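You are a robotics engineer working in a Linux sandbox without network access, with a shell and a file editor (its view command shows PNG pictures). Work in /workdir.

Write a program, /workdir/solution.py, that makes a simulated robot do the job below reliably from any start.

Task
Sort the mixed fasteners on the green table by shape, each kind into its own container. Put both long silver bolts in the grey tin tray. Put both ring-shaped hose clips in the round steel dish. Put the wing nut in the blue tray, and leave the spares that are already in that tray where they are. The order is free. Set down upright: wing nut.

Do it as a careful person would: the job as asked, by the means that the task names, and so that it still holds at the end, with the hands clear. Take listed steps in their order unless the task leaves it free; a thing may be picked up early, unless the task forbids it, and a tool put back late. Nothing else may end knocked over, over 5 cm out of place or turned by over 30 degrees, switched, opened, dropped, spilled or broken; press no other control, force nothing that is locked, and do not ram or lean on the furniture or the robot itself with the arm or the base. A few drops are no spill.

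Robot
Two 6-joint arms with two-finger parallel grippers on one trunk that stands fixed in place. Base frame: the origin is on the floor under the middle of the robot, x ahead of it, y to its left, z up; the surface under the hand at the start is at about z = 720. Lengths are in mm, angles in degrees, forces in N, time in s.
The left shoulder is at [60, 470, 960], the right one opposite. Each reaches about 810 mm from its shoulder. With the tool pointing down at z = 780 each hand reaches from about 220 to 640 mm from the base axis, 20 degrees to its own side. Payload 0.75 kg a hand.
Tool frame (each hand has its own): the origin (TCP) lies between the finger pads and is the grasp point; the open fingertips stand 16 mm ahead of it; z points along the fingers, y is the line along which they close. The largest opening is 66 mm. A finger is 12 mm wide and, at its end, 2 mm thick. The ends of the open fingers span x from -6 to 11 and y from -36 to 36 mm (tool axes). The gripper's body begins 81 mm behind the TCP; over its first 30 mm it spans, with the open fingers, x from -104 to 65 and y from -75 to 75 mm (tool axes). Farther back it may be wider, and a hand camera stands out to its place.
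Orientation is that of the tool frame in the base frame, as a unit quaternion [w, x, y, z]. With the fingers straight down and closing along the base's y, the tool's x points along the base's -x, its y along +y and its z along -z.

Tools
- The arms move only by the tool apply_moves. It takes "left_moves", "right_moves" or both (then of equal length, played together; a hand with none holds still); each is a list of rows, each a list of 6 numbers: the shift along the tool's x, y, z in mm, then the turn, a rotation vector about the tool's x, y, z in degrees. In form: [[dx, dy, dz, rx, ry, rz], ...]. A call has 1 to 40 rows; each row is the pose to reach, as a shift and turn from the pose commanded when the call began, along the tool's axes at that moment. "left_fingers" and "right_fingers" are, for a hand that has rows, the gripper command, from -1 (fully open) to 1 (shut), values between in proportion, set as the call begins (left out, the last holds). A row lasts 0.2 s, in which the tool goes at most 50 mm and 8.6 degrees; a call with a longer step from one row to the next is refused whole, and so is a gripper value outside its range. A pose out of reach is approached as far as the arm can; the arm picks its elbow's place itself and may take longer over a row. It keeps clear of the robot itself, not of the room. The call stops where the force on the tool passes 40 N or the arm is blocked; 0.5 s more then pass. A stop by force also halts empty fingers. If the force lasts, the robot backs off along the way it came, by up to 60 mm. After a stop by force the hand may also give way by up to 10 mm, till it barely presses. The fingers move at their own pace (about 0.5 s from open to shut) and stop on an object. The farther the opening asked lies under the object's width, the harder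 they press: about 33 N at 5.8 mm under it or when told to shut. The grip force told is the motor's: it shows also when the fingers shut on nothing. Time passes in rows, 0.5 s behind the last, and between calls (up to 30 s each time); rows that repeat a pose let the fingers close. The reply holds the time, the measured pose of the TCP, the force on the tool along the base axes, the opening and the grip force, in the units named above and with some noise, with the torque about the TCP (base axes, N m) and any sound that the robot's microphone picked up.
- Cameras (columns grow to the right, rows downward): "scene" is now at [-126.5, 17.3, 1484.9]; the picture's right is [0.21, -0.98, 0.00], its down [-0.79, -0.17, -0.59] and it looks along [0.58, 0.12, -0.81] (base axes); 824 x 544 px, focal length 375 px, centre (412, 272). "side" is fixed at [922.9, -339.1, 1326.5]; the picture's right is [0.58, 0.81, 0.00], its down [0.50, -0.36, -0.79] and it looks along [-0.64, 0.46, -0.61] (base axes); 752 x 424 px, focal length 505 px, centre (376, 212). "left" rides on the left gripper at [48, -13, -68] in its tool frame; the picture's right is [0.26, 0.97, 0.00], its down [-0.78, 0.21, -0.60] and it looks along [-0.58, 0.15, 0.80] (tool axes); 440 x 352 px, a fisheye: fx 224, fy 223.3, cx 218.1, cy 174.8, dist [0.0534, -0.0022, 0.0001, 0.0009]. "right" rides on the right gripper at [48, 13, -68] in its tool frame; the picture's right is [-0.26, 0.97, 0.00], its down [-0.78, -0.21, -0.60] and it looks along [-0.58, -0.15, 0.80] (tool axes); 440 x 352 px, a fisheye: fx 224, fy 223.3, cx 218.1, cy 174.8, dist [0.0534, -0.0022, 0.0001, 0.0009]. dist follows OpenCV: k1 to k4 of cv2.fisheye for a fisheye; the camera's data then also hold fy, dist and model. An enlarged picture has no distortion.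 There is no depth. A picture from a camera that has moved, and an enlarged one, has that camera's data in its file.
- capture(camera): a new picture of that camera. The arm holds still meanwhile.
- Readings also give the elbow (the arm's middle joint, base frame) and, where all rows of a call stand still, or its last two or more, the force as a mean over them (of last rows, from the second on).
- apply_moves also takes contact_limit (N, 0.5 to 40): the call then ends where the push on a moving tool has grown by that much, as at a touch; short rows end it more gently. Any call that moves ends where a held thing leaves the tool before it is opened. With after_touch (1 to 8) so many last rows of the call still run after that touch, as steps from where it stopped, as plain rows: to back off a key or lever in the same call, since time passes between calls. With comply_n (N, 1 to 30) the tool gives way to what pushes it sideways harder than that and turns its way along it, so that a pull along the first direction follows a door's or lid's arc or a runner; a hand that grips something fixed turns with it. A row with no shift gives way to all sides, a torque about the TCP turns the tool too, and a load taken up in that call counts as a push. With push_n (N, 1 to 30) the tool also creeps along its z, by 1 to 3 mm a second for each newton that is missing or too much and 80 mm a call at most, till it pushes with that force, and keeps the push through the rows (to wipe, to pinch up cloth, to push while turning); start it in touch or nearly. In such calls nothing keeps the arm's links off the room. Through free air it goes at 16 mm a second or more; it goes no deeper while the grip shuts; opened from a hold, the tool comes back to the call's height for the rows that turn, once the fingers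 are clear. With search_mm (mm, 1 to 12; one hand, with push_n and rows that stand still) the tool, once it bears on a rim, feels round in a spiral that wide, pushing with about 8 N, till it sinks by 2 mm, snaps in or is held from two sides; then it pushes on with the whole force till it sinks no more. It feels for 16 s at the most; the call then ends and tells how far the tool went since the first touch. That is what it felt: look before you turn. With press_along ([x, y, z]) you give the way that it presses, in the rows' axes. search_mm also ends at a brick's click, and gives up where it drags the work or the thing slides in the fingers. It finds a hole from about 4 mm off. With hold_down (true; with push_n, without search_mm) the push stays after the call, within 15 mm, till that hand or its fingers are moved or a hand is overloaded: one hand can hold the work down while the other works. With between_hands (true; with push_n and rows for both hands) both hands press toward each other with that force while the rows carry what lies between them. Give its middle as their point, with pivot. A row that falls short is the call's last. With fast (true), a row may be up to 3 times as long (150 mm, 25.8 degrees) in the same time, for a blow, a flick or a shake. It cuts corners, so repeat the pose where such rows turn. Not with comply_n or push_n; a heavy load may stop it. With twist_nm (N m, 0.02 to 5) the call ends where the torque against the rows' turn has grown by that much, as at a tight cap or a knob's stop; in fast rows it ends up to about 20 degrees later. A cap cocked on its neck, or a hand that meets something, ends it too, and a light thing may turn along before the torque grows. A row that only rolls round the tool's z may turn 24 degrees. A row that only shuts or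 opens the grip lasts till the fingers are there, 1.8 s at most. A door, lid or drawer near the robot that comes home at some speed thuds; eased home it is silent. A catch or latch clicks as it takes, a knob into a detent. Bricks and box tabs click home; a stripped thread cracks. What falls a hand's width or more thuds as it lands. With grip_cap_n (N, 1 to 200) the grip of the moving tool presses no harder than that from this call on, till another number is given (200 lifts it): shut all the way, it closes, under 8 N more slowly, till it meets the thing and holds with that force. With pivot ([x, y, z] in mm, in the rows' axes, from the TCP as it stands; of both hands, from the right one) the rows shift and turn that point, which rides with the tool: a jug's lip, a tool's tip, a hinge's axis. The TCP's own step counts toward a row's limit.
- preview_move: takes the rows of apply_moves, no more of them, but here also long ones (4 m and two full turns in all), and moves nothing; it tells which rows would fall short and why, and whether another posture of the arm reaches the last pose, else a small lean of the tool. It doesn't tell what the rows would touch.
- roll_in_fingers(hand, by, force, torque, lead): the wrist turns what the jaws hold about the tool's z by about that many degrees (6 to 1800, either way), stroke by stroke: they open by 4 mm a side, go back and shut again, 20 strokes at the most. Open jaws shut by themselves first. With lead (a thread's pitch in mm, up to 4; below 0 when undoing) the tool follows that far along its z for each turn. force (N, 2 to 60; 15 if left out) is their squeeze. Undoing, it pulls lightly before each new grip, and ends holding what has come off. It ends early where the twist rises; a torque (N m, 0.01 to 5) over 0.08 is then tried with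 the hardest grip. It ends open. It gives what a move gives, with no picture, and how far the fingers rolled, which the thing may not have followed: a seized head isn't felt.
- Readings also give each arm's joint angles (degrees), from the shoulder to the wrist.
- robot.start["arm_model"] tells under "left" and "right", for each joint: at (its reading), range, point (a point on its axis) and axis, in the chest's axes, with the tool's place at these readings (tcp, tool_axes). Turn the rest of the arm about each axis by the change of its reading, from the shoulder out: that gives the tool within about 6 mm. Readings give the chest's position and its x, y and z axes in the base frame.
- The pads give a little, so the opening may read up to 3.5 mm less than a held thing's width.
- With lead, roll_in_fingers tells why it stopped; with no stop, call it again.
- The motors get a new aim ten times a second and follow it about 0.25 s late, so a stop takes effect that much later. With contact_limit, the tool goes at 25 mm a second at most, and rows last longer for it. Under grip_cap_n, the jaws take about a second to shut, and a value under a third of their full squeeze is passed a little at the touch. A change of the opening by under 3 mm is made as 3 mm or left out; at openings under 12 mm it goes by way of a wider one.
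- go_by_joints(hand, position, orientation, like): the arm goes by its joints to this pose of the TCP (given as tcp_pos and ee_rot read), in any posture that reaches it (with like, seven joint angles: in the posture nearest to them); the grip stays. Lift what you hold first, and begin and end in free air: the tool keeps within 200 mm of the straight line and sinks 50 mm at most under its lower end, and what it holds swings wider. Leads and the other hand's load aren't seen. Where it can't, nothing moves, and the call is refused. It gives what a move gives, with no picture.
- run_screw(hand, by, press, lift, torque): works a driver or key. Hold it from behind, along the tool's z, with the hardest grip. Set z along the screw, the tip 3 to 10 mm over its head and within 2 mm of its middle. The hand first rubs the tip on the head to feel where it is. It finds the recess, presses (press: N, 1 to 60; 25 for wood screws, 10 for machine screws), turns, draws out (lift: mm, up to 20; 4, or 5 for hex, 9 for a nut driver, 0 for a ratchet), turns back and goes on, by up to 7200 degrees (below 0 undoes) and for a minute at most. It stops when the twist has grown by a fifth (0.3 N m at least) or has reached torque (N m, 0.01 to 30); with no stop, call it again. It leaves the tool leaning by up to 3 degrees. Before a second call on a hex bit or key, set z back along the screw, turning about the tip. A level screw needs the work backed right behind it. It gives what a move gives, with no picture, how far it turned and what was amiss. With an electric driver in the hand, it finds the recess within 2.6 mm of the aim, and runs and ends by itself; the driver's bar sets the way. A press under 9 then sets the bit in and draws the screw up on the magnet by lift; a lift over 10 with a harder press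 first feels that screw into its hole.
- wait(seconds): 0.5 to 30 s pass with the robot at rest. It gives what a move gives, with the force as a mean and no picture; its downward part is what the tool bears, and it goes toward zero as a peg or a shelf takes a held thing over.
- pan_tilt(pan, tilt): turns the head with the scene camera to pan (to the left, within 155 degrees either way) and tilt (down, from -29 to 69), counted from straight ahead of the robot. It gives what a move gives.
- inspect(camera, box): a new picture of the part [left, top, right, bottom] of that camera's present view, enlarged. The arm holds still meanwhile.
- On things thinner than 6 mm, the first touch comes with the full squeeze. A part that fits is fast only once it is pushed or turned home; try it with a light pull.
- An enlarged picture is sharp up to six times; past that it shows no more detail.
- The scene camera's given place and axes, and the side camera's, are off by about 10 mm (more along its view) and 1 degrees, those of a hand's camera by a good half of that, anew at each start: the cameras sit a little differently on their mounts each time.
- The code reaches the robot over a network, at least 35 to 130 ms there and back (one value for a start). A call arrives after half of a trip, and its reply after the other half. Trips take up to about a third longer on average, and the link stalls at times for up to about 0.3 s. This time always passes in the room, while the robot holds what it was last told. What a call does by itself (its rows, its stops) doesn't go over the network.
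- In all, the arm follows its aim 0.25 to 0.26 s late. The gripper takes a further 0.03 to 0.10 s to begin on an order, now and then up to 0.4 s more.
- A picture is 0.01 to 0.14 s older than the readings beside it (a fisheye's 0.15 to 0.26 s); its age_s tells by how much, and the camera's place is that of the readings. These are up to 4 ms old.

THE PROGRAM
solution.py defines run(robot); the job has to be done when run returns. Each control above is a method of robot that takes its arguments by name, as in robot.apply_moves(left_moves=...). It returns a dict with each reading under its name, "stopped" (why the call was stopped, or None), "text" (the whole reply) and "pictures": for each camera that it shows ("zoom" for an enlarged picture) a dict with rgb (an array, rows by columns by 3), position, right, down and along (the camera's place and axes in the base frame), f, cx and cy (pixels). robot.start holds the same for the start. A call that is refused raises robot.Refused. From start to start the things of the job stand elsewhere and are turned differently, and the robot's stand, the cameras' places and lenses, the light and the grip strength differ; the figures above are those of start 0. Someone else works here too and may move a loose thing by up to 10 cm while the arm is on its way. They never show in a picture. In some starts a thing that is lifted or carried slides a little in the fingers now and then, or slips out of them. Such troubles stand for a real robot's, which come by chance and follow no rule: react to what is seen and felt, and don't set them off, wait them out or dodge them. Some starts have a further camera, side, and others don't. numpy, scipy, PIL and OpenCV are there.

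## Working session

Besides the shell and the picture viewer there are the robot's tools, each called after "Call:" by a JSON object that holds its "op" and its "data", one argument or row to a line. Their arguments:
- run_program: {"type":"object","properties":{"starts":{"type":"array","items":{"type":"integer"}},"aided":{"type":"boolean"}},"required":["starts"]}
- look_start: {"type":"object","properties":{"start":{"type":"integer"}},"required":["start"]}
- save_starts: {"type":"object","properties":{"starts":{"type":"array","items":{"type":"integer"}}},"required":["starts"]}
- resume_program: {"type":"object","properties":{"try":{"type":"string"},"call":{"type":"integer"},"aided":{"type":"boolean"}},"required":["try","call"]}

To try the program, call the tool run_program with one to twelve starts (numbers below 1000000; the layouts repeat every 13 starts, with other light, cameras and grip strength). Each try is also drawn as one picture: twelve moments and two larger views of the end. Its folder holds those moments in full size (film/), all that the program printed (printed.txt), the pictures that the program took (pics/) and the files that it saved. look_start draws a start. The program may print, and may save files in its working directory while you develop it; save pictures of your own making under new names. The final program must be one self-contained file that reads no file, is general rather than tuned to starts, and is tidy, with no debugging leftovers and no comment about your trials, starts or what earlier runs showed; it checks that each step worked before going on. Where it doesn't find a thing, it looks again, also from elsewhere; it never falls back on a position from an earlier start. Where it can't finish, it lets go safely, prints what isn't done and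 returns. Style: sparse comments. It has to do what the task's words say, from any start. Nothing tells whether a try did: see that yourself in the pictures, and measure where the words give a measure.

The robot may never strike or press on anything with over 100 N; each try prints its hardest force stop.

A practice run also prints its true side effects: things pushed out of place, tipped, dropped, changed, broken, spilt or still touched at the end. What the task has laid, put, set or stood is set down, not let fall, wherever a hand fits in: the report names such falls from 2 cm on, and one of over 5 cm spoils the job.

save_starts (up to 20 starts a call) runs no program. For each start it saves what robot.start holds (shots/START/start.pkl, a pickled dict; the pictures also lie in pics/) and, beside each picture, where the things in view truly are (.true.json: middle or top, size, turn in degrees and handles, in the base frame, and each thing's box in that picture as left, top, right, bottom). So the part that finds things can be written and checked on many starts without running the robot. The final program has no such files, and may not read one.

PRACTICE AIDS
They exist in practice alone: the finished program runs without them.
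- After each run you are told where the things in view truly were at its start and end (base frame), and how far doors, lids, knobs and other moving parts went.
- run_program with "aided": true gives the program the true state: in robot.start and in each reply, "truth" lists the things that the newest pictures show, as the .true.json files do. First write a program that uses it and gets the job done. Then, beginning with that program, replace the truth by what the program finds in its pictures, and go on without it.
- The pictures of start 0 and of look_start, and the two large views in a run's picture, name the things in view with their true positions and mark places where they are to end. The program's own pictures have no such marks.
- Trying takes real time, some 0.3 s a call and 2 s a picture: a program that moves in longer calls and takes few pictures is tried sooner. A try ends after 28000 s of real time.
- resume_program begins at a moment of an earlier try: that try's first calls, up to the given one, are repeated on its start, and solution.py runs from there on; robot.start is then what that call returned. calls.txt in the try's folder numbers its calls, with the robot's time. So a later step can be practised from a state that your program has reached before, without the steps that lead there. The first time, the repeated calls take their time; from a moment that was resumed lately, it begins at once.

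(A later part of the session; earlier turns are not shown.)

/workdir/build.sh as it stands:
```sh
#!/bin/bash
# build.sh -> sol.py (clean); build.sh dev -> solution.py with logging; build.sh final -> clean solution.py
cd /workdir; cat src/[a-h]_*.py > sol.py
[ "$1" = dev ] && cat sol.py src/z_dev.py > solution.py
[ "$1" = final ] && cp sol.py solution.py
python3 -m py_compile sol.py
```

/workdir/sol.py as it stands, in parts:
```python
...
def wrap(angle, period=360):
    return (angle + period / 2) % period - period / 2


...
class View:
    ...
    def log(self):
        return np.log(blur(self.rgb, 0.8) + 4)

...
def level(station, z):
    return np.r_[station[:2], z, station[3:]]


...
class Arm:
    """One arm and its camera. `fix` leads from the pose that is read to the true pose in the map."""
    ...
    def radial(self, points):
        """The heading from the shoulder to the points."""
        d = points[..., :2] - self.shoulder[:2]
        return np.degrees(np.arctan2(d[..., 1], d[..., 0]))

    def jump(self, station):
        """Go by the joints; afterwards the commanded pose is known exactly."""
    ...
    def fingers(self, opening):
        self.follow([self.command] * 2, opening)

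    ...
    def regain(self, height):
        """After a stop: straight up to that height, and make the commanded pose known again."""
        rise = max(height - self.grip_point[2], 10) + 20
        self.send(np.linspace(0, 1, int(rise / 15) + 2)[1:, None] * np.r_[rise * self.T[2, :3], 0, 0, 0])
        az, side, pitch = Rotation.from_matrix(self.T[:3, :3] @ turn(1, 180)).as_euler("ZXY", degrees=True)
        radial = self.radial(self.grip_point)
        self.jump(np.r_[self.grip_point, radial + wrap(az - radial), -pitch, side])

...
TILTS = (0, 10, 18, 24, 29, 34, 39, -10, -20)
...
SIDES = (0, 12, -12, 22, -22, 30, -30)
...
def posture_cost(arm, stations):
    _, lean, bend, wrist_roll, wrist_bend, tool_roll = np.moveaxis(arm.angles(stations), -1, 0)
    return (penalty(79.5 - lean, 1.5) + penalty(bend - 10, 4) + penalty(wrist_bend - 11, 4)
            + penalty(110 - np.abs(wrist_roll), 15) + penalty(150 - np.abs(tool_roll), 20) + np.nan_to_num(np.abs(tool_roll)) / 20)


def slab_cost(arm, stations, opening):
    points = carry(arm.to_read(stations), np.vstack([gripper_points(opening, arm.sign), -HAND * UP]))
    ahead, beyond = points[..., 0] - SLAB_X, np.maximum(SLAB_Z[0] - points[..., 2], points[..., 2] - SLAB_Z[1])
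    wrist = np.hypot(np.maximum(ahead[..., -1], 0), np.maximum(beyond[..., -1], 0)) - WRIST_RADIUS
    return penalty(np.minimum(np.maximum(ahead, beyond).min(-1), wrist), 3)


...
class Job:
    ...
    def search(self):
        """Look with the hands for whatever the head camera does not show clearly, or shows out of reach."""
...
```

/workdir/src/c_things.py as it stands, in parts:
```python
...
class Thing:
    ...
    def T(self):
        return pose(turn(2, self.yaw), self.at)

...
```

```bash
cd /workdir && cat src/f_job.py; cat src/z_dev.py
```

```text
# ---------------------------------------------------------------- the job

FIELD_LOW, FIELD_SIZE = (170, -400), (520, 820)
NEARLY, FAINTLY = -0.08, -0.25  # scores that will do for a known part, and for a second look
FAR = np.zeros(3)
MOST_ROUNDS = 40


class Job:
    def __init__(self, robot):
        self.robot = robot
        self.arms = [Arm(robot, side) for side in ("left", "right")]
        self.map = TableMap()
        self.head_fix = self.wide = self.first = self.top = None
        self.containers = {}
        self.loose = {kind: [] for kind in COUNT}  # still to be moved
        self.sorted = {kind: [] for kind in COUNT}  # seen in their container just now
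        self.laid = {kind: [] for kind in COUNT}  # left there earlier, in the container's frame
        self.spotted = {kind: [] for kind in COUNT}  # seen by a hand camera only
        self.dropped = {}  # where the hand was when a part of that kind slipped out
        self.handled = set()
        self.hints, self.missed, self.failures, self.alarms = {}, [], [], []

    # ---- seeing

    def head_picture(self, middle, half):
        uv = self.wide.project(middle + lattice([-half, half], [-half, half], [0.0]))
        uv = np.clip(uv, 0, self.wide.rgb.shape[1::-1])
        reply = self.robot.inspect(camera="scene", box=[int(v) for v in (*uv.min(0), *uv.max(0))])
        view = View.of(reply, self.top and self.top.paint)
        if self.head_fix is not None:
            view.T = self.head_fix @ view.T
        return view

    def overview(self):
        self.make_way()
        if self.wide is None:
            self.robot.pan_tilt(pan=0, tilt=54)
            self.wide = View.of(self.robot.capture(camera="scene"))
        return stitch([self.head_picture(middle, 158) for middle in lattice([340, 620], [-300, 0, 300], [0])])

    def sight_table(self, arm):
        """Calibrate a hand camera on its fingers and the map. Returns its view and the matches."""
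        for x, y, z, az in ((340, 130, 170, -40), (330, 60, 150, -50), (370, 200, 190, -60), (320, 150, 120, -20)):
            arm.jump(np.array([x, y * arm.sign, z, az * arm.sign, 0, 0.0]))
            arm.fingers(FULL_OPENING)
            view = arm.picture()
            mount = measure_mount(view, arm.given_mount, arm.sign)
            match = None if mount is None else self.map.locate(view, 70)
            if match:
                arm.mount, arm.paint = mount, view.paint
                self.retire(arm)
                return view, match
        raise Trouble(f"the {arm.side} hand's camera does not recognise the table")

    def calibrate(self):
        top = self.overview()
        given = top.T
        self.map.draw(top)
        sights = [self.sight_table(arm) for arm in self.arms]
        top.T = nudged(top.T, np.r_[0, 0, 0, head_tilt(top, [(view.T, *match) for view, match in sights]), 0])
        fits = [find_container(top, kind, scaled=True) for kind in CONTAINERS]
        top.T[2, 3] /= np.median([scale for container, scale in fits if container] or [1.0])
        self.head_fix = top.T @ np.linalg.inv(given)
        self.map.draw(top)
        for arm, (view, _) in zip(self.arms, sights):
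            self.map.locate(view, 45)
            arm.settle(view)

    def look(self, arm, target, doubt):
        """A close picture of the target; the hand's true pose is measured on the way."""
        view = arm.picture(target)
        if self.map.locate(view, doubt):
            arm.settle(view)
        elif doubt > 12 and target is not None:
            view.T = self.look(arm, None, doubt).T
        return view

    def holder(self, part):
        return next((container for container in self.containers.values() if depth_inside(container, part.at) > 0), None)

    def placed(self, kind):
        home = self.containers.get(HOME[kind])
        return [home.from_own(part) for part in self.laid[kind]] if home else []

    def lacking(self, kind):
        return COUNT[kind] - len(self.sorted[kind]) - len(self.loose[kind])

    def shapes(self, kind):
        """A wing nut may have toppled once a hand has been at it."""
        return [kind, "fallen nut"] if kind == "wing nut" and kind in self.handled else [kind]

    def note_container(self, view, kind):
        container, before = find_container(view, kind)[0], self.containers.get(kind)
        if container and before:
            container.yaw = before.yaw + wrap(container.yaw - before.yaw, 180)
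        if container:
            self.containers[kind] = container
        elif before and vacated(view, before, 6) > 0.04:
            del self.containers[kind]

    def note_sorted(self, view, kind, dropped_too=False):
        """Note the parts seen in their container: as many as were laid there, or may have fallen in."""
        home, most = self.containers.get(HOME[kind]), len(self.laid[kind])
        if dropped_too and kind in self.dropped:
            most = COUNT[kind] - len(self.loose[kind])
        if home and most > len(self.sorted[kind]):
            self.sorted[kind] = distinct(self.sorted[kind] + find_inside(view, kind, home))[:most]
            if len(self.sorted[kind]) >= len(self.laid[kind]):
                self.laid[kind] = [home.to_own(part) for part in self.sorted[kind]]

    def note_loose(self, view, kind, low, size):
        """Note the sure matches outside the kind's container. Returns the doubtful ones."""
        if len(self.sorted[kind]) == COUNT[kind]:
            return []
        matches = [part for shape in self.shapes(kind) for part in find_parts(view, shape, low, size)
                   if not self.holder(part) and not self.ruled_out(kind, part)]
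        sure = [part for part in matches if part.score > 0 and (view is self.top or in_full_view(view, part))]
        if kind in self.handled and len(sure) < self.lacking(kind):
            for shape, owner in product(self.shapes(kind), COUNT):
                box = self.containers.get(HOME[owner])
                if box and shape != owner and (owner == kind or depth_inside(box, self.dropped.get(kind, FAR)) > -60):
                    inside = find_inside(view, shape, box, self.placed(owner))
                    sure += [part for part in inside if not self.ruled_out(kind, part)]
        self.loose[kind] = distinct(self.loose[kind] + sure)[:COUNT[kind] - len(self.sorted[kind])]
        return distinct([part for part in matches if part.score > FAINTLY and all(part is not other for other in sure)])[:3]

    def ruled_out(self, kind, part):
        """Whether the match lies on a part of another kind, or has twice failed a closer look."""
        others = [other for key in COUNT if key != kind for other in self.loose[key] if other.score > part.score]
        misses = [other for other in self.missed if other.kind == part.kind and distance(part, other) < 8]
        return len(misses) > 1 or any(distance(part, other) < 20 for other in others)

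    def survey(self):
        self.top = self.overview()
        self.first = self.first or self.top
        self.map.draw(self.top)
        for kind in CONTAINERS:
            self.note_container(self.top, kind)
        self.sorted, self.loose = {kind: [] for kind in COUNT}, dict(self.spotted)
        for kind in COUNT:
            self.note_sorted(self.top, kind)
            self.hints[kind] = self.note_loose(self.top, kind, FIELD_LOW, FIELD_SIZE)
            if all(part.score < NEARLY for part in self.hints[kind]):
                self.note_sorted(self.top, kind, dropped_too=True)

    def search(self):
        """Look with the hands for whatever the head camera does not show clearly, or shows out of reach."""
        targets = []
        for kind in COUNT:
            if HOME[kind] in self.containers:
                targets += [part.at for part in self.loose[kind]]
                self.missed += self.loose[kind]
                self.loose[kind], self.spotted[kind] = [], []
            if self.lacking(kind) > 0:
                targets += [part.at for part in self.placed(kind) if len(self.laid[kind]) > len(self.sorted[kind])]
                targets += [part.at for part in self.hints[kind]]
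                if kind in self.dropped:
                    targets += [self.dropped[kind], *(container.at for container in self.containers.values())]
        targets += list(lattice([225, 365, 505, 620], [-60, 70, -190, 200, -320, 330], [0.0]))
        visited = []
        while targets:
            kinds = [kind for kind in COUNT if self.lacking(kind) > 0]
            missing = [kind for kind in CONTAINERS if kind not in self.containers]
            if not kinds and not missing:
                break
            target = targets.pop(0)
            arm, station = viewpoint(self.arms, target)
            if arm is None or any(np.linalg.norm(target - other) < 20 for other in visited):
                continue
            visited.append(target)
            self.make_way(arm)
            arm.jump(station)
            arm.fingers(FULL_OPENING)
            view = self.look(arm, None if missing else target, 30)
            for kind in missing:
                self.note_container(view, kind)
            for kind in kinds:
                known = list(self.loose[kind])
                doubtful = self.note_loose(view, kind, target[:2] - 85, (170, 170))
                if HOME[kind] in self.containers and depth_inside(self.containers[HOME[kind]], target) > 0:
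                    self.note_sorted(view, kind, dropped_too=True)
                self.spotted[kind] = [part for part in self.loose[kind] if all(part is not other for other in known)]
                targets = [part.at for part in doubtful if part.score > 2 * NEARLY] + targets

    def close_look(self, arm, part, doubt):
        view, holder = self.look(arm, part.at, doubt), self.holder(part)
        return view_into(view, holder) if holder else view

    def find_again(self, arm, part):
        found = find_parts(self.close_look(arm, part, 24), part.kind, part.at[:2] - 45, (90, 90), part.at[2], most=3)
        found = [other for other in found if other.score > NEARLY]
        if not found:
            self.missed.append(part)
            raise Trouble(f"the {part.kind} is not where it was")
        seen = min(found, key=lambda other: distance(other, part))
        yaw = part.yaw + wrap(seen.yaw - part.yaw, SHAPES[part.kind].period)
        if distance(seen, part) > 8 or abs(yaw - part.yaw) > 20:
            raise Trouble(f"the {part.kind} has been moved")
        return replace(seen, yaw=yaw)

    # ---- moving

    def retire(self, arm):
        """Park the hand beside the table, empty."""
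        if arm.station is not None and arm.command is None:
            arm.regain(0)
        if arm.holds():
            arm.touch_down(90)
            arm.let_go()
        arm.grip = None
        if arm.station is not None and arm.station[2] < HIGH_Z - 1:
            arm.go(level(arm.station, HIGH_Z))
        if arm.station is not arm.home:
            arm.jump(arm.home)

    def make_way(self, worker=None):
        for arm in self.arms:
            if arm is not worker:
                self.retire(arm)

    def take(self, part, plan):
        """Grip the part. Returns the station at which it was gripped."""
        arm, grip = plan.arm, plan.grip
        self.make_way(arm)
        arm.jump(level(plan.pick, HIGH_Z))
        arm.go(level(plan.pick, part.at[2] + HOVER_Z), opening=grip.opening)
        seen = self.find_again(arm, part)
        station = np.r_[carry(seen.T, part.local(plan.pick[None, :3]))[0], plan.pick[3:] + (seen.yaw - part.yaw, 0, 0)]
        arm.go(raised(station, 45), raised(station, 20), pace=12)
        riding = (grip.opening - grip.width) / 2 * np.sin(np.radians(abs(station[5])))
        for attempt in range(8):
            closer = refine_part(self.close_look(arm, seen, 8), seen)
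            if closer.score > FAINTLY:
                station[:3] += closer.at - seen.at
                seen = replace(seen, at=closer.at)
            elif attempt == 0:
                raise Trouble(f"the {part.kind} is not below the fingers")
            ahead, aside, above = (arm.grip_point - station[:3]) @ turn(2, station[3])
            centred = abs(ahead) < (2 if grip.flush else 3) and abs(aside) < 3.5
            if centred and above < 1.6 + riding + 0.3 * attempt:
                break
            if not centred and above < 6:
                arm.go(raised(station, 20), pace=10)
            for height in (13, 6, 0):
                if arm.grip_point[2] - station[2] > height + 1:
                    arm.go(raised(station, height), pace=4)
        else:
            raise Trouble(f"the hand does not settle over the {part.kind}")
        if grip.flush:
            arm.go(level(arm.station, min(station[2], arm.grip_point[2]) - 3), pace=2)
        elif riding and above > 2:
            arm.go(station, pace=1, opening=grip.width + 8)
        arm.grip = grip
        arm.fingers(0)
        if not arm.holds():
            arm.let_go()
            raise Trouble(f"the fingers did not get the {part.kind}")
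        return level(station, arm.grip_point[2])

    def lay(self, arm, station, leeway):
        """Lower what the hand holds till it stands, within the leeway of the station, and let go."""
        arm.go(raised(station, 17), pace=8)
        self.look(arm, station[:3] * (1, 1, 0), 8)
        for height in (11, 6):
            arm.go(level(station, min(station[2] + height, arm.grip_point[2] - 2.5)), pace=4)
        if arm.touch_down(30, station[2]) > station[2] + leeway:
            raise Trouble("the place is not free")
        arm.let_go()
        arm.go(raised(arm.station, 24), pace=6)
        arm.go(level(station, HOVER_Z + 8), opening=min(arm.opening + 20, FULL_OPENING))

    def check_home(self, home, close, held):
        """Make sure that the container still stands below the held part, which may mirror the table."""
        for view, margin in ((close, 12), (self.head_picture(home.at, 130), 6)):
            view.hide([hull_of(held, 4)])
            if vacated(view, home, margin) > 0.04 * (1 + self.alarms.count(home.kind)):
                self.alarms.append(home.kind)
                raise Trouble(f"the {home.kind} has been moved")

    def transfer(self, kind, part, plan):
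        arm, home = plan.arm, self.holder(plan.spot)
        self.spotted[kind] = [other for other in self.spotted[kind] if other is not part]
        self.failures.append((arm, plan.pick))
        self.handled.add(kind)
        gripped = self.take(part, plan)
        kept = plan.spot.kind == part.kind
        put = raised(plan.put, gripped[2] - plan.pick[2] if kept and gripped[5] == 0 else 0)
        way = route(gripped, put, gripped[2] - part.at[2] + plan.lifts)
        self.failures[-1] = arm, plan.put
        try:
            arm.go(way[0], pace=10)
            arm.go(*way[1:], pace=22)
            view = self.look(arm, None, 24)
            if home:
                self.check_home(home, view, replace(plan.spot, at=plan.spot.at + arm.grip_point - put[:3]))
            if not arm.holds():
                raise Trouble(f"the {kind} has slipped out")
            self.lay(arm, put, 5 if part.kind == "wing nut" else 18)
        except Trouble:
            if arm.holds():
                if arm.command is None:
                    arm.regain(0)
                arm.go(level(arm.station, way[0, 2]), pace=12)
                arm.go(way[0], pace=22)
                self.look(arm, None, 24)
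                self.lay(arm, gripped, 30)
            else:
                self.dropped[kind] = arm.grip_point * (1, 1, 0)
            raise
        self.failures.pop()
        if home:
            self.laid[kind] = (self.laid[kind] + [home.to_own(plan.spot)])[-COUNT[kind]:]

    def nudge(self):
        """Push a part that cannot be taken as it lies. Returns whether there was one to push."""
        parts = self.parts()
        for kind in COUNT:
            awkward = list(self.loose[kind])
            if self.lacking(kind) > 0 and kind in self.dropped:
                awkward.append(find_stray(self.top, self.first, self.containers.values(), parts, self.dropped[kind]))
            for part in filter(None, awkward if HOME[kind] in self.containers else []):
                room = Room(self.top, self.containers, parts + [part])
                room = room.with_parts([other for other in parts if other is not part])
                for plan in Nudger(self.arms, room, part, None, False, self.failures).plans()[:1]:
                    self.spotted[kind] = []
                    self.push(part, plan)
                    return True
        return False

    def push(self, part, plan):
        arm = plan.arm
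        self.failures.append((arm, plan.pick))
        self.make_way(arm)
        arm.jump(level(plan.pick, HIGH_Z))
        arm.go(raised(plan.pick, 52), opening=0)
        self.look(arm, part.at, 24)
        arm.go(raised(plan.pick, 44), pace=4)
        arm.touch_down(arm.grip_point[2] - plan.pick[2], plan.pick[2] - SHUT.height)
        arm.go(level(plan.put, max(arm.grip_point[2], plan.put[2])), pace=5)
        arm.go(raised(plan.put, 50), pace=10)

    def parts(self):
        return [part for kind in COUNT for part in self.loose[kind] + self.placed(kind)]

    def choose(self):
        """The easiest next move as (kind, part, plan), or None."""
        parts = self.parts()
        empty, options = Room(self.top, self.containers, parts), []
        for kind in COUNT:
            for part in self.loose[kind] if HOME[kind] in self.containers else []:
                room = empty.with_parts([other for other in parts if other is not part])
                first = COUNT[kind] - len(self.laid[kind]) > 1
                planner = (Righter if part.kind == "fallen nut" else Planner)(
                    self.arms, room, part, self.containers[HOME[kind]], first, self.failures)
                options += [(kind, part, plan) for plan in planner.plans()[:1]]
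        return min(options, key=lambda option: option[2].cost, default=None)

    def undone(self):
        counts = {kind: COUNT[kind] - len(self.sorted[kind]) for kind in COUNT}
        return [f"{count} {kind}(s) not seen in the {HOME[kind]}" for kind, count in counts.items() if count]

    def work(self):
        idle = 0
        for _ in range(MOST_ROUNDS):
            try:
                if self.head_fix is None:
                    self.calibrate()
                self.survey()
                move = self.choose()
                if move is None:
                    self.search()
                    move = self.choose()
                if move:
                    idle = 0
                    self.transfer(*move)
                elif not self.undone():
                    break
                else:
                    idle += 1 if self.nudge() else 3
                    if idle > 5:
                        break
            except (Trouble, self.robot.Refused) as trouble:
                print(f"{trouble}; looking again")

    def finish(self):
        for arm in self.arms * 3:
            try:
                self.retire(arm)
            except (Trouble, self.robot.Refused) as trouble:
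                print(trouble)
        print("Not done: " + "; ".join(self.undone()) if self.undone() else "All parts are in their containers.")


def run(robot):
    job = Job(robot)
    try:
        job.work()
    finally:
        job.finish()

# ================= DEV ONLY
import pickle, time, traceback
np.set_printoptions(precision=1, suppress=True, linewidth=200)
LOG = []
OUT = []
def say(*a):
    OUT.append(' '.join(str(x) for x in a).replace('array',''))
def vd(v): return dict(rgb=cv2.imencode('.png', np.clip(v.rgb,0,255).round().astype(np.uint8))[1], T=v.T.copy(), f=v.f, centre=v.centre+.5, dist=v.dist, paint=v.paint, hidden=np.packbits(v.hidden))
class Spy:
    def __init__(s, r): s.r=r; s.start=r.start; s.Refused=r.Refused; s.n=0; s.truth=None; s.clock=0
    def __getattr__(s, name):
        f=getattr(s.r,name)
        def call(**kw):
            r=f(**kw); s.n+=1
            if 'truth' in r and r['pictures']: s.truth=r['truth']
            s.clock=r.get('clock',s.clock)
            if 'left_wrist_force' in r: s.force={k:r[k+'_wrist_force'] for k in ('left','right')}
            odd=[l for l in r['text'].split('\n') if not l.startswith(('clock','left','right','chest','head','stops so far','stopped in')) ] if not r['pictures'] else []
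            if odd or r.get('stopped'): say('  !',s.n,name,(r.get('stopped') or '')[:70],odd)
            return r
        return call
def wrapm(cls,name,post):
    orig=getattr(cls,name)
    def f(self,*a,**k):
        r=orig(self,*a,**k); post(self,r,*a,**k); return r
    setattr(cls,name,f)
_look=Job.look
def look(self,arm,target,doubt):
    fix=arm.fix.copy(); rd=arm.read.copy(); v=_look(self,arm,target,doubt)
    st=arm.station; e=(arm.grip_point-st[:3])@turn(2,st[3])
    say('   look',self.robot.n,'z%.0f'%st[2],'err',e,'dfix',arm.fix-fix if (arm.fix!=fix).any() else 'NOREG','w%.1f'%arm.opening)
    LOG.append(('look',arm.side,vd(v),arm.T,arm.opening,target,self.robot.truth)); return v
Job.look=look
def short(d): return [(p.kind[:4],p.at[:2].round(),round(float(p.score),2)) for l in d.values() for p in l]
def flat(d): return [vars(p) for l in d.values() for p in l]
wrapm(Job,'survey',lambda s,r:(say('survey',s.robot.n,'t%.0f'%s.robot.clock,short(s.loose),'in',short(s.sorted),[c.at[:2].round() for c in s.containers.values()]),LOG.append(('top',vd(s.top),{k:c and vars(c) for k,c in s.containers.items()},flat(s.loose),flat(s.laid)))))
wrapm(Job,'choose',lambda s,r:r and say(' plan',r[1].kind,r[2].arm.side,'%.0f'%r[2].cost,r[2].pick.round(),r[2].put.round(),'lift',r[2].lifts[[0,-1]]))
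wrapm(Job,'calibrate',lambda s,r:say('cal',[(a.fix,difference(a.mount,a.given_mount)[:3]) for a in s.arms]))
wrapm(Arm,'fingers',lambda s,r,o:say('   fingers',o,'->%.1f'%s.opening,s.grip_point))
TR=[]
_td=Arm.touch_down
def td(s,m,e=0):
    TR.clear(); p=s.grip_point; r=_td(s,m,e)
    say('   touch','%.1f'%(r-e),'dz%.1f'%(s.grip_point[2]-e),'from %.1f'%(p[2]-e),' '.join('%.1f'%(t[2]-e) for t in TR),'xy',(s.grip_point-p)[:2]); return r
Arm.touch_down=td
_follow=Arm.follow
def follow(self,commands,opening=None):
    q0=arm_angles(self.shoulder,self.read); c0=arm_angles(self.shoulder,self.command); z0=self.read[2,3]
    _follow(self,commands,opening); TR.append(self.grip_point)
    0 and LOG.append(('move',self.side,q0,c0,arm_angles(self.shoulder,np.array(commands)),arm_angles(self.shoulder,self.read),z0,self.read[2,3],commands[-1][2,3],self.robot.force[self.side],self.opening))
Arm.follow=follow
wrapm(Job,'search',lambda s,r:say(' searched',short(s.loose),'in',short(s.sorted)))
_run=run
def run(robot):
    t0=time.time()
    global print
    import builtins
    print=lambda *a:(say('>>',*a),builtins.print(' '.join(map(str,a)).replace('; looking again','')[-60:]))
    try: _run(Spy(robot))
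    except Exception: say(traceback.format_exc()); builtins.print('CRASH',traceback.format_exc()[-100:])
    say('real %.0f'%(time.time()-t0))
    open('dev.txt','w').write('\n'.join(OUT)+'\n'); pickle.dump(LOG,open('dev.pkl','wb'))
_push=Job.push
def push(self,part,plan):
    say(' push',part.kind,part.at,plan.arm.side,'%.0f'%plan.cost,plan.pick.round(),plan.put.round()); _push(self,part,plan)
Job.push=push
```

```bash
cd /workdir && cat show.sh; ./show.sh 026_start122 | head -70; grep -n "go_by_joints\|apply_moves" runs/026_start122/calls.txt | head -5; ls runs/026_start122
```

```text
#!/bin/bash
# show.sh run [pattern]
grep -E "${2:-survey|plan|>>|fingers (0|2|5)|touch|  !|search}" runs/$1/dev.txt | sed 's/np.float64//g; s/[][()]//g; s/  */ /g' | cut -c1-${3:-220}
survey 24 t21 'bolt', 446., -27., 0.13, 'wing', 346., -35., 0.19 in 349., -222., 384., 263., 585., 80.
 plan bolt right 22 446. -27. 8. -30. 0. 12. 369. -240. 9. 20. 0. 0. lift 34. 34.
 fingers 0 ->8.6 446.6 -25. 9.1
 touch 2.7 dz3.5 from 5.4 3.9 3.0 2.7 3.0 3.5 xy 2.8 3.3
 fingers 20 ->19.6 372.2 -235.7 12.4
survey 59 t67 'wing', 346., -35., 0.19 in 'bolt', 371., -238., 0.22 349., -222., 384., 263., 585., 80.
 plan wing nut left 25 346. -35. 9. -132. 24. 0. 556. 52. 11. -40. 24. 0. lift 36. 36.
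 fingers 0 ->11.8 349.2 -35. 8.2
 touch -1.0 dz-0.2 from 6.2 4.7 3.7 -0.2 -0.8 -1.0 -0.9 -0.2 xy 1.5 -1. 
 fingers 21.8 ->21.8 558.1 48.8 10.7
survey 96 t110 in 'bolt', 373., -240., 0.18, 'wing', 558., 48., 0.05 349., -222., 384., 263., 585., 80.
 searched 'bolt', 224., -12., 0.08, 'hose', 325., 104., 0.19, 'hose', 415., 136., 0.18 in 'bolt', 373., -240., 0.18, 'wing', 558., 48., 0.05
 plan hose clip left 9 415. 136. 7. -35. 0. 0. 399. 240. 21. -40. 0. 0. lift 54. 54.
 fingers 0 ->41.0 415.2 136. 6.4
 touch 0.8 dz1.4 from 6.6 5.7 3.8 1.9 0.9 0.8 0.9 1.1 1.4 xy 2. -0.4
 fingers 52 ->52.0 419. 134.7 8. 
>> the steel dish has been moved; looking again
survey 154 t179 'bolt', 224., -12., 0.08 in 'bolt', 371., -238., 0.21, 'wing', 558., 48., 0.03 349., -222., 296., 278., 585., 80.
 plan bolt right 30 224. -12. 9. 96. 0. 22. 328. -205. 9. 80. 0. 0. lift 34. 34.
>> the right arm did not get there: out of reach; looking again
survey 166 t191 in 'bolt', 370., -237., 0.21, 'wing', 558., 48., 0.04 349., -222., 296., 278., 585., 80.
 searched 'bolt', 224., -11., 0.07, 'hose', 325., 104., 0.17, 'hose', 420., 135., 0.15 in 'bolt', 370., -237., 0.21, 'wing', 558., 48., 0.04
 plan hose clip left 8 420. 135. 7. -21. 0. 0. 308. 253. 21. -35. 0. 0. lift 54. 54.
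 fingers 0 ->39.4 421.4 133. 7.3
 touch -0.7 dz-0.1 from 5.5 4.7 2.9 0.3 -0.8 -0.7 -0.6 -0.6 -0.5 -0.3 -0.1 xy 2.7 -3.8
 fingers 52 ->52.4 312.2 249.3 21.2
survey 223 t264 'bolt', 224., -11., 0.07 in 'bolt', 371., -238., 0.2, 'hose', 304., 249., 0.39, 'wing', 558., 48., 0.03 349., -222., 296., 278., 585., 80.
 plan bolt right 41 224. -11. 9. 96. 0. 30. 328. -205. 9. 80. 0. 0. lift 34. 34.
>> the right arm did not get there: out of reach; looking again
survey 235 t277 in 'bolt', 371., -238., 0.19, 'hose', 304., 249., 0.41, 'wing', 558., 48., 0.04 349., -222., 296., 278., 585., 80.
 searched 'bolt', 224., -11., 0.05, 'hose', 325., 104., 0.17 in 'bolt', 371., -238., 0.19, 'hose', 304., 249., 0.41, 'wing', 558., 48., 0.04
 plan hose clip left 15 325. 104. 7. -15. 0. 0. 293. 303. 21. -55. 0. 0. lift 54. 44.9
 fingers 0 ->39.2 326. 102.8 7.6
 touch -0.9 dz-0.1 from 7.3 4.5 2.4 -0.1 -0.4 -0.9 -0.9 -0.8 -0.7 -0.4 -0.6 -0.1 xy -0.1 0.9
 fingers 52 ->52.1 296.6 301.7 22.3
survey 285 t334 'bolt', 224., -11., 0.05 in 'bolt', 373., -240., 0.2, 'hose', 293., 300., 0.48, 'hose', 307., 249., 0.39, 'wing', 558., 48., 0.06 349., -222., 296., 278., 585., 80.
 plan bolt right 48 224. -11. 10. 83. -10. 30. 330. -207. 10. 80. -10. 0. lift 34. 34.
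>> the right arm did not get there: out of reach; looking again
survey 297 t346 in 'bolt', 371., -238., 0.19, 'hose', 293., 301., 0.51, 'hose', 304., 248., 0.39, 'wing', 558., 48., 0.04 349., -222., 296., 278., 585., 80.
 searched 'bolt', 224., -12., 0.02 in 'bolt', 371., -238., 0.19, 'hose', 293., 301., 0.51, 'hose', 304., 248., 0.39, 'wing', 558., 48., 0.04
 plan bolt right 50 224. -12. 11. 96. 18. 30. 337. -208. 10. -0. 18. 0. lift 34. 34.
 fingers 0 ->8.5 226.2 1.1 11.6
 touch 3.8 dz4.5 from 6.4 4.7 4.2 3.8 4.3 4.5 xy 1.4 3.8
 fingers 20 ->20.5 338.1 -203.4 14.7
survey 337 t392 in 'bolt', 337., -201., 0.24, 'bolt', 371., -238., 0.19, 'hose', 293., 301., 0.5, 'hose', 305., 248., 0.37, 'wing', 558., 48., 0.05 349., -222., 296., 278., 585., 80.
 searched in 'bolt', 337., -201., 0.24, 'bolt', 371., -238., 0.19, 'hose', 293., 301., 0.5, 'hose', 305., 248., 0.37, 'wing', 558., 48., 0.05
>> All parts are in their containers.
1:1 1.5 s go_by_joints
2:2 3.3 s go_by_joints
11:11 8.4 s go_by_joints
12:12 9.6 s apply_moves
14:14 13.6 s go_by_joints
calls.txt
dev.pkl
dev.txt
film
film.png
pics
printed.txt
solution.py
```

```bash
cd /workdir && ./show.sh 026_start121 | tail -70
```

```text
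survey 24 t20 'bolt', 394., -51., 0.21, 'hose', 300., 161., 0.34, 'hose', 391., 46., 0.31, 'wing', 448., 107., 0.11 in 351., -171., 355., 302., 588., 77.
 plan hose clip left 8 300. 161. 7. -23. 0. 0. 371. 279. 21. -25. 0. 0. lift 54. 54.
 fingers 0 ->39.2 301.7 159.3 7.6
 touch -1.1 dz-0.5 from 4.9 2.7 2.1 1.0 -0.8 -1.1 -1.1 -1.0 -0.7 -0.6 -0.5 xy 2.6 -1.4
 fingers 52 ->52.0 371.8 277.6 21.1
survey 63 t74 'bolt', 394., -51., 0.21, 'hose', 391., 46., 0.31, 'wing', 448., 107., 0.15 in 'hose', 367., 276., 0.33 351., -171., 355., 302., 588., 77.
 plan bolt right 16 394. -51. 7. 133. 0. 0. 357. -145. 9. 10. 0. 0. lift 34. 34.
 fingers 0 ->8.4 394.8 -52. 6.4
 touch -0.4 dz0.2 from 6.9 3.7 2.3 0.4 -0.4 -0.4 -0.1 -0.0 0.1 0.2 xy 1.7 0.8
 fingers 20 ->20.4 360.6 -141.5 8.9
survey 102 t120 'hose', 391., 46., 0.31, 'wing', 448., 107., 0.13 in 'bolt', 363., -139., 0.23, 'hose', 367., 276., 0.32 351., -171., 355., 302., 588., 77.
 plan hose clip left 18 391. 46. 7. 33. 0. 0. 347. 325. 21. -60. 0. 0. lift 54. 42.1
 fingers 0 ->40.8 391.1 45.1 6.1
 touch -0.4 dz0.8 from 6.1 4.7 1.9 -0.3 -0.4 -0.4 -0.5 -0.4 -0.4 -0.3 0.0 0.1 0.8 xy 1.7 0.2
 fingers 52 ->51.8 348.5 324.8 21. 
survey 144 t169 'wing', 448., 107., 0.11 in 'bolt', 363., -139., 0.22, 'hose', 346., 321., 0.37, 'hose', 366., 274., 0.27 351., -171., 355., 302., 588., 77.
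 plan wing nut left 46 448. 107. 9. -84. 39. 0. 622. 59. 11. -30. 39. 0. lift 36. 36.
 fingers 0 ->11.6 450.4 109.7 10.4
 touch -2.5 dz-1.7 from 2.3 0.6 -1.9 -2.3 -2.5 -2.5 -2.5 -2.4 -2.2 -1.7 xy 2.3 -0.5
 fingers 21.6 ->21.6 622.6 59.7 10.7
survey 182 t211 in 'bolt', 363., -139., 0.22, 'hose', 346., 321., 0.37, 'hose', 366., 274., 0.27 351., -171., 355., 302., 588., 77.
 searched 'bolt', 227., -38., 0.21, 'fall', 545., -159., 0.04 in 'bolt', 363., -139., 0.22, 'hose', 346., 321., 0.37, 'hose', 366., 274., 0.27
 plan bolt right 23 227. -38. 9. 90. 0. 22. 350. -189. 9. 40. 0. 0. lift 34. 34.
 fingers 0 ->8.4 229.7 -37.2 8.6
 touch 3.1 dz4.0 from 6.8 4.7 3.2 3.1 3.1 3.4 4.0 xy 2.9 3.6
 fingers 20 ->20.4 353.3 -184.2 12.9
survey 306 t377 'fall', 545., -159., 0.04 in 'bolt', 363., -139., 0.21, 'bolt', 352., -184., 0.16, 'hose', 346., 321., 0.39, 'hose', 367., 276., 0.35 351., -171., 355., 302., 588., 77.
 plan fallen nut right 101 543. -158. 8. -37. 10. 0. 348. -2. 8. 50. 10. 0. lift 64. 30.
>> the fallen nut is not where it was; looking again
survey 317 t388 in 'bolt', 363., -139., 0.23, 'bolt', 352., -183., 0.16, 'hose', 346., 321., 0.37, 'hose', 367., 276., 0.32 351., -171., 355., 302., 588., 77.
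 searched 'fall', 548., 33., 0.01 in 'bolt', 363., -139., 0.23, 'bolt', 352., -183., 0.16, 'hose', 346., 321., 0.37, 'hose', 367., 276., 0.32
 plan fallen nut left 180 559. 27. 14. -106. 34. 22. 462. 22. 10. -80. 34. 0. lift 36. 34.
>> the fallen nut is not where it was; looking again
survey 376 t471 in 'bolt', 363., -139., 0.21, 'bolt', 352., -184., 0.18, 'hose', 346., 321., 0.36, 'hose', 367., 275., 0.32 351., -171., 355., 302., 588., 77.
 searched 'fall', 545., -159., 0.04 in 'bolt', 363., -139., 0.21, 'bolt', 352., -184., 0.18, 'hose', 346., 321., 0.36, 'hose', 367., 275., 0.32
 plan fallen nut right 103 535. -152. 9. 52. 0. -12. 362. -10. 8. 40. 0. 0. lift 64. 30.
>> the fallen nut is not where it was; looking again
survey 471 t604 in 'bolt', 363., -139., 0.21, 'bolt', 352., -183., 0.16, 'hose', 346., 322., 0.38, 'hose', 367., 276., 0.33 351., -171., 355., 302., 588., 77.
 searched 'fall', 548., 33., 0.02 in 'bolt', 363., -139., 0.21, 'bolt', 352., -183., 0.16, 'hose', 346., 322., 0.38, 'hose', 367., 276., 0.33
 plan fallen nut left 195 559. 27. 14. -106. 34. 22. 462. 22. 10. -80. 34. 0. lift 36. 34.
>> the fallen nut is not where it was; looking again
survey 524 t678 in 'bolt', 363., -139., 0.21, 'bolt', 352., -183., 0.15, 'hose', 346., 321., 0.36, 'hose', 368., 276., 0.32 351., -171., 355., 302., 588., 77.
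 searched in 'bolt', 363., -139., 0.21, 'bolt', 352., -183., 0.15, 'hose', 346., 321., 0.36, 'hose', 368., 276., 0.32
survey 630 t832 in 'bolt', 363., -139., 0.21, 'bolt', 352., -183., 0.17, 'hose', 346., 322., 0.38, 'hose', 367., 275., 0.32 351., -171., 355., 302., 588., 77.
 searched in 'bolt', 363., -139., 0.21, 'bolt', 352., -183., 0.17, 'hose', 346., 322., 0.38, 'hose', 367., 275., 0.32
>> Not done: 1 wing nuts not seen in the blue tray
```

```bash
cd /workdir && sed -n 150,170p runs/026_start122/calls.txt; sed -n 220,232p runs/026_start122/calls.txt; grep -n "  !" runs/026_start122/dev.txt | head; cat runs/026_start122/printed.txt | head -20
```

```text
150 179.1 s inspect
151 179.2 s inspect
152 179.3 s inspect
153 179.4 s inspect
154 179.6 s inspect
155 184.7 s go_by_joints
156 186.1 s apply_moves
157 187.3 s apply_moves
158 188.1 s go_by_joints
159 189.2 s apply_moves
160 191.2 s go_by_joints
161 191.2 s inspect
162 191.4 s inspect
163 191.5 s inspect
164 191.6 s inspect
165 191.7 s inspect
166 191.8 s inspect
167 196.3 s go_by_joints
168 198.5 s apply_moves
169 198.6 s inspect
170 201.6 s go_by_joints
220 264.8 s inspect
221 264.9 s inspect
222 265.2 s inspect
223 265.3 s inspect
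224 270.2 s go_by_joints
225 271.5 s apply_moves
226 272.7 s apply_moves
227 273.6 s go_by_joints
228 274.6 s apply_moves
229 276.7 s go_by_joints
230 276.8 s inspect
231 276.9 s inspect
232 277.0 s inspect
the steel dish has been moved
the right arm did not get there: out of reach
the right arm did not get there: out of reach
the right arm did not get there: out of reach
All parts are in their containers.
```

```bash
cd /workdir && cat > solution.py <<'E'
import numpy as np
from scipy.spatial.transform import Rotation
def run(robot):
    s=robot.start
    print(s['right_tcp_pos'],s['right_ee_rot'],s['right_joint angles'])
    w,x,y,z=s['right_ee_rot']; R=Rotation.from_quat([x,y,z,w]).as_matrix()
    down=R.T@np.array([0,0,-1.])
    for d in (20,40,60,70,80,90,100,110,120,130):
        r=robot.preview_move(right_moves=[[*(down*d*k/4),0,0,0] for k in (1,2,3,4)])
        print(d,r['text'][:330].replace('\n',' | '))
E
```

```text
(no output)
```

Call:
{"op": "resume_program", "data": {
  "try": "026_start122",
  "call": 155,
  "aided": true
}}

```text
start 122: the program ran to its end; ended at 186 s after 10 calls; force stops 0; side effects: none; picture: runs/027_start122/film.png
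truly, at the start (base frame, mm): bolt middle [219.0, -11.0, 729.0], turned 92.0 degrees; tin scrap tray middle [339.0, -226.0, 731.0], turned 138.0 degrees; bolt middle [439.0, -32.0, 729.0], turned -32.0 degrees; hose clip middle [318.0, 101.0, 726.0], turned -93.0 degrees; steel parts dish middle [385.0, 259.0, 741.0], turned -6.0 degrees; hose clip middle [409.0, 132.0, 726.0], turned -104.0 degrees; wing nut middle [341.0, -38.0, 730.0], turned 34.0 degrees; blue spares tray middle [580.0, 72.0, 732.0], turned -120.0 degrees; spark plug middle [532.0, -118.0, 728.0], turned 160.0 degrees; clear glass fuse middle [515.0, -240.0, 723.0], turned 110.0 degrees; blown glass fuse middle [545.0, -200.0, 723.0], turned 55.0 degrees; copper wire reel middle [603.0, -97.0, 744.0], turned 100.0 degrees; insulating tape middle [595.0, -215.0, 729.0], turned 90.0 degrees; spare fibre washer middle [558.0, 95.0, 724.0], turned -127.0 degrees; flux pot lid middle [635.0, -155.0, 723.0], turned 90.0 degrees; solder reel middle [600.0, -280.0, 733.0], turned 120.0 degrees
truly, at the end (base frame, mm): bolt middle [219.0, -11.0, 729.0], turned 92.0 degrees; tin scrap tray middle [339.0, -226.0, 731.0], turned 138.0 degrees; bolt middle [362.0, -244.0, 731.0], turned 20.0 degrees; hose clip middle [318.0, 101.0, 726.0], turned -93.0 degrees; steel parts dish middle [298.0, 276.0, 741.0], turned 1.0 degrees; hose clip middle [413.0, 131.0, 726.0], turned -102.0 degrees; wing nut middle [553.0, 40.0, 732.0], turned 141.0 degrees; blue spares tray middle [580.0, 72.0, 732.0], turned -120.0 degrees; spark plug middle [532.0, -118.0, 728.0], turned 160.0 degrees; multimeter dial middle [568.0, 435.0, 751.0], turned to -0.0 degrees (shut -48.0, open 48.0); pink multimeter middle [565.0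, 435.0, 738.0], turned 90.0 degrees; spare fibre washer middle [558.0, 95.0, 724.0], turned -127.0 degrees; clear glass fuse middle [515.0, -240.0, 723.0], turned 110.0 degrees; blown glass fuse middle [545.0, -200.0, 723.0], turned 55.0 degrees; copper wire reel middle [603.0, -97.0, 744.0], turned 100.0 degrees; yellow spare coil middle [606.0, 59.0, 734.0], turned -126.0 degrees
truly, parts that move: multimeter dial turns from -48 (shut) to 48 (open) degrees: -0 at the start, -0 to -0 on the way, -0 at the end; top left parts cabinet drawer slides from 0 (shut) to 125 (open) mm: 0 at the start, 0 to 0 on the way, 0 at the end
[216.8, -20.7, 853.7] [0.164, 0.707, -0.677, -0.119] [63.1, 40.7, 0.0, 71.0, 18.5, 83.3, -34.0]
20 every row is in reach
40 right hand would fall short: row 3, 4 (row 3: the arm would meet the robot's body; short by 8.0 mm and 0.0 degrees; no clear posture reaches the last pose from here; it does with the tool turned by [-1.0, 15.0, 0.0] degrees about the base axes)
60 right hand would fall short: row 3, 4 (row 3: the arm would meet the robot's body; short by 13.0 mm and 0.0 degrees; no clear posture reaches the last pose from here; it does with the tool turned by [-1.0, 15.0, 0.0] degrees about the base axes)
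70 right hand would fall short: row 2, 3, 4 (row 2: the arm would meet the robot's body; short by 11.0 mm and 0.0 degrees; no clear posture reaches the last pose from here; it does with the tool turned by [-1.0, 15.0, 0.0] degrees about the base axes)
80 right hand would fall short: row 2, 3, 4 (row 2: the arm would meet the robot's body; short by 16.0 mm and 0.0 degrees; no clear posture reaches the last pose from here; it does with the tool turned by [-1.0, 15.0, 0.0] degrees about the base axes)
90 right hand would fall short: row 2, 3, 4 (row 2: the arm would meet the robot's body; short by 22.0 mm and 0.0 degrees; no clear posture reaches the last pose from here; it does with the tool turned by [-1.0, 15.0, 0.0] degrees about the base axes)
100 right hand would fall short: row 2, 3, 4 (row 2: the arm would meet the robot's body; short by 27.0 mm and 0.0 degrees; no clear posture reaches the last pose from here; it does with the tool turned by [-1.0, 15.0, 0.0] degrees about the base axes)
110 right hand would fall short: row 1, 2, 3, 4 (row 1: the arm would meet the robot's body; short by 5.0 mm and 0.0 degrees; no clear posture reaches the last pose from here; it does with the tool turned by [-1.0, 15.0, 0.0] degrees about the base axes)
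120 right hand would fall short: row 1, 2, 3, 4 (row 1: the arm would meet the robot's body; short by 6.0 mm and 0.0 degrees; no clear posture reaches the last pose from here; it does with the tool turned by [-1.0, 15.0, 0.0] degrees about the base axes)
130 right hand would fall short: row 1, 2, 3, 4 (row 1: the arm would meet the robot's body; short by 9.0 mm and 0.0 degrees; no clear posture reaches the last pose from here; it does with the tool turned by [-1.0, 15.0, 0.0] degrees about the base axes)
```

```bash
cd /workdir && cat > solution.py <<'E'
import numpy as np
from scipy.spatial.transform import Rotation
def run(robot):
    s=robot.start
    print(s['right_width'])
    robot.apply_moves(right_moves=[[0]*6]*3,right_fingers=1-2*27/66)
    w,x,y,z=s['right_ee_rot']; R=Rotation.from_quat([x,y,z,w]).as_matrix()
    down=R.T@np.array([0,0,-1.])
    for d in (40,70,100,130):
        r=robot.preview_move(right_moves=[[*(down*d*k/4),0,0,0] for k in (1,2,3,4)])
        print(d,r['text'][:130].replace('\n',' | '))
E
```

```text
(no output)
```

Call:
{"op": "resume_program", "data": {
  "try": "026_start122",
  "call": 155,
  "aided": true
}}

```text
start 122: the program ran to its end; ended at 187 s after 5 calls; force stops 0; side effects: none; picture: runs/028_start122/film.png
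truly, at the start (base frame, mm): bolt middle [219.0, -11.0, 729.0], turned 92.0 degrees; tin scrap tray middle [339.0, -226.0, 731.0], turned 138.0 degrees; bolt middle [439.0, -32.0, 729.0], turned -32.0 degrees; hose clip middle [318.0, 101.0, 726.0], turned -93.0 degrees; steel parts dish middle [385.0, 259.0, 741.0], turned -6.0 degrees; hose clip middle [409.0, 132.0, 726.0], turned -104.0 degrees; wing nut middle [341.0, -38.0, 730.0], turned 34.0 degrees; blue spares tray middle [580.0, 72.0, 732.0], turned -120.0 degrees; spark plug middle [532.0, -118.0, 728.0], turned 160.0 degrees; clear glass fuse middle [515.0, -240.0, 723.0], turned 110.0 degrees; blown glass fuse middle [545.0, -200.0, 723.0], turned 55.0 degrees; copper wire reel middle [603.0, -97.0, 744.0], turned 100.0 degrees; insulating tape middle [595.0, -215.0, 729.0], turned 90.0 degrees; spare fibre washer middle [558.0, 95.0, 724.0], turned -127.0 degrees; flux pot lid middle [635.0, -155.0, 723.0], turned 90.0 degrees; solder reel middle [600.0, -280.0, 733.0], turned 120.0 degrees
truly, at the end (base frame, mm): bolt middle [219.0, -11.0, 729.0], turned 92.0 degrees; tin scrap tray middle [339.0, -226.0, 731.0], turned 138.0 degrees; bolt middle [362.0, -244.0, 731.0], turned 20.0 degrees; hose clip middle [318.0, 101.0, 726.0], turned -93.0 degrees; steel parts dish middle [298.0, 276.0, 741.0], turned 1.0 degrees; hose clip middle [413.0, 131.0, 726.0], turned -102.0 degrees; wing nut middle [553.0, 40.0, 732.0], turned 141.0 degrees; blue spares tray middle [580.0, 72.0, 732.0], turned -120.0 degrees; spark plug middle [532.0, -118.0, 728.0], turned 160.0 degrees; multimeter dial middle [568.0, 435.0, 751.0], turned to -0.0 degrees (shut -48.0, open 48.0); pink multimeter middle [565.0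, 435.0, 738.0], turned 90.0 degrees; spare fibre washer middle [558.0, 95.0, 724.0], turned -127.0 degrees; clear glass fuse middle [515.0, -240.0, 723.0], turned 110.0 degrees; blown glass fuse middle [545.0, -200.0, 723.0], turned 55.0 degrees; copper wire reel middle [603.0, -97.0, 744.0], turned 100.0 degrees; yellow spare coil middle [606.0, 59.0, 734.0], turned -126.0 degrees
truly, parts that move: multimeter dial turns from -48 (shut) to 48 (open) degrees: -0 at the start, -0 to -0 on the way, -0 at the end
65.6
40 every row is in reach
70 every row is in reach
100 every row is in reach
130 right hand would fall short: row 4 (row 4: the arm would meet the robot's body; short by 12.0 mm and 0.0 degrees; no clear posture
```

```bash
cd /workdir && ./build.sh && cp sol.py solution.py && cat >> solution.py <<'E'

import re, pickle
def run(robot):
    rng=np.random.default_rng(1)
    arms=[Arm(robot,s) for s in ('left','right')]
    out=[]
    for arm in arms:
        for other in arms:
            if other is not arm: other.jump(other.home)
        arm.jump(arm.home)
        n=0
        while n<45:
            st=np.array([rng.uniform(205,260),rng.uniform(-60,100)*arm.sign,9,rng.uniform(-180,180),rng.choice(TILTS),rng.choice(SIDES)])
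            st[3]=arm.radial(st)+wrap(st[3]-arm.radial(st))
            op=27
            path=np.array([level(st,z) for z in np.arange(130,8,-4.)])
            if not np.isfinite(posture_cost(arm,path)).all(): continue
            c=slab_cost(arm,path,op)
            if not np.isfinite(c).all() or c.max()<40*np.exp(-9/3): continue
            margin=-3*np.log(c.max()/40)
            try:
                arm.fingers(op); arm.jump(level(st,130)); 
            except Trouble as t:
                print('jump',t); arm.regain(0) if arm.command is None else None; continue
            n+=1
            down=arm.command[:3,:3].T@[0,0,-1.]
            r=robot.preview_move(**{f'{arm.side}_moves':[[*(down*d),0,0,0] for d in np.linspace(0,123,11)[1:]]})
            ok='every row' in r['text']
            m=re.search(r'row (\d+): ([^;]*); short by ([\d.]+)',r['text'])
            out.append((arm.side,st,margin,path[c.argmax(),2],ok,m and m.groups()))
    with open('slab.txt','w') as f:
        for o in sorted(out,key=lambda o:o[2]): print(o[0],o[1].round(),'%.1f'%o[2],*o[3:],file=f)
    print(sum(o[4] for o in out),len(out))
E
```

```text
(no output)
```

Call:
{"op": "run_program", "data": {
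  "starts": [0],
  "aided": true
}}

```text
start 0: the program ran to its end; ended at 321 s after 274 calls; force stops 0; side effects: none; picture: runs/029_start0/film.png
truly, at the start (base frame, mm): bolt middle [330.0, 65.0, 729.0], turned -72.0 degrees; tin scrap tray middle [449.0, -108.0, 731.0], turned -15.0 degrees; bolt middle [470.0, 35.0, 729.0], turned 180.0 degrees; hose clip middle [304.0, 246.0, 726.0], turned -118.0 degrees; steel parts dish middle [433.0, 237.0, 741.0], turned 89.0 degrees; hose clip middle [460.0, 100.0, 726.0], turned 65.0 degrees; wing nut middle [265.0, 62.0, 730.0], turned -146.0 degrees; blue spares tray middle [624.0, 133.0, 731.0], turned -114.0 degrees; spark plug middle [582.0, -68.0, 728.0], turned 160.0 degrees; clear glass fuse middle [565.0, -190.0, 723.0], turned 110.0 degrees; blown glass fuse middle [595.0, -150.0, 723.0], turned 55.0 degrees; spare fibre washer middle [589.0, 261.0, 720.0], turned -106.0 degrees; multimeter dial middle [618.0, 485.0, 751.0], turned to -0.0 degrees (shut -48.0, open 48.0); black test probe middle [625.0, 385.0, 725.0], turned -180.0 degrees; copper wire reel middle [653.0, -47.0, 744.0], turned 100.0 degrees; pink multimeter middle [615.0, 485.0, 738.0], turned 90.0 degrees
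truly, at the end (base frame, mm): bolt middle [330.0, 65.0, 729.0], turned -72.0 degrees; tin scrap tray middle [449.0, -108.0, 731.0], turned -15.0 degrees; bolt middle [470.0, 35.0, 729.0], turned 180.0 degrees; hose clip middle [304.0, 246.0, 726.0], turned -118.0 degrees; steel parts dish middle [433.0, 237.0, 741.0], turned 89.0 degrees; hose clip middle [460.0, 100.0, 726.0], turned 65.0 degrees; wing nut middle [265.0, 62.0, 730.0], turned -146.0 degrees; blue spares tray middle [624.0, 133.0, 731.0], turned -114.0 degrees; spark plug middle [582.0, -68.0, 728.0], turned 160.0 degrees; clear glass fuse middle [565.0, -190.0, 723.0], turned 110.0 degrees; blown glass fuse middle [595.0, -150.0, 723.0], turned 55.0 degrees; multimeter dial middle [618.0, 485.0, 751.0], turned to -0.0 degrees (shut -48.0, open 48.0); pink multimeter middle [615.0, 485.0, 738.0], turned 90.0 degrees; copper wire reel middle [653.0, -47.0, 744.0], turned 100.0 degrees; insulating tape middle [645.0, -165.0, 729.0], turned 90.0 degrees; spare fibre washer middle [589.0, 261.0, 720.0], turned -106.0 degrees
truly, parts that move: multimeter dial turns from -48 (shut) to 48 (open) degrees: -0 at the start, -0 to -0 on the way, -0 at the end
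84 90
```

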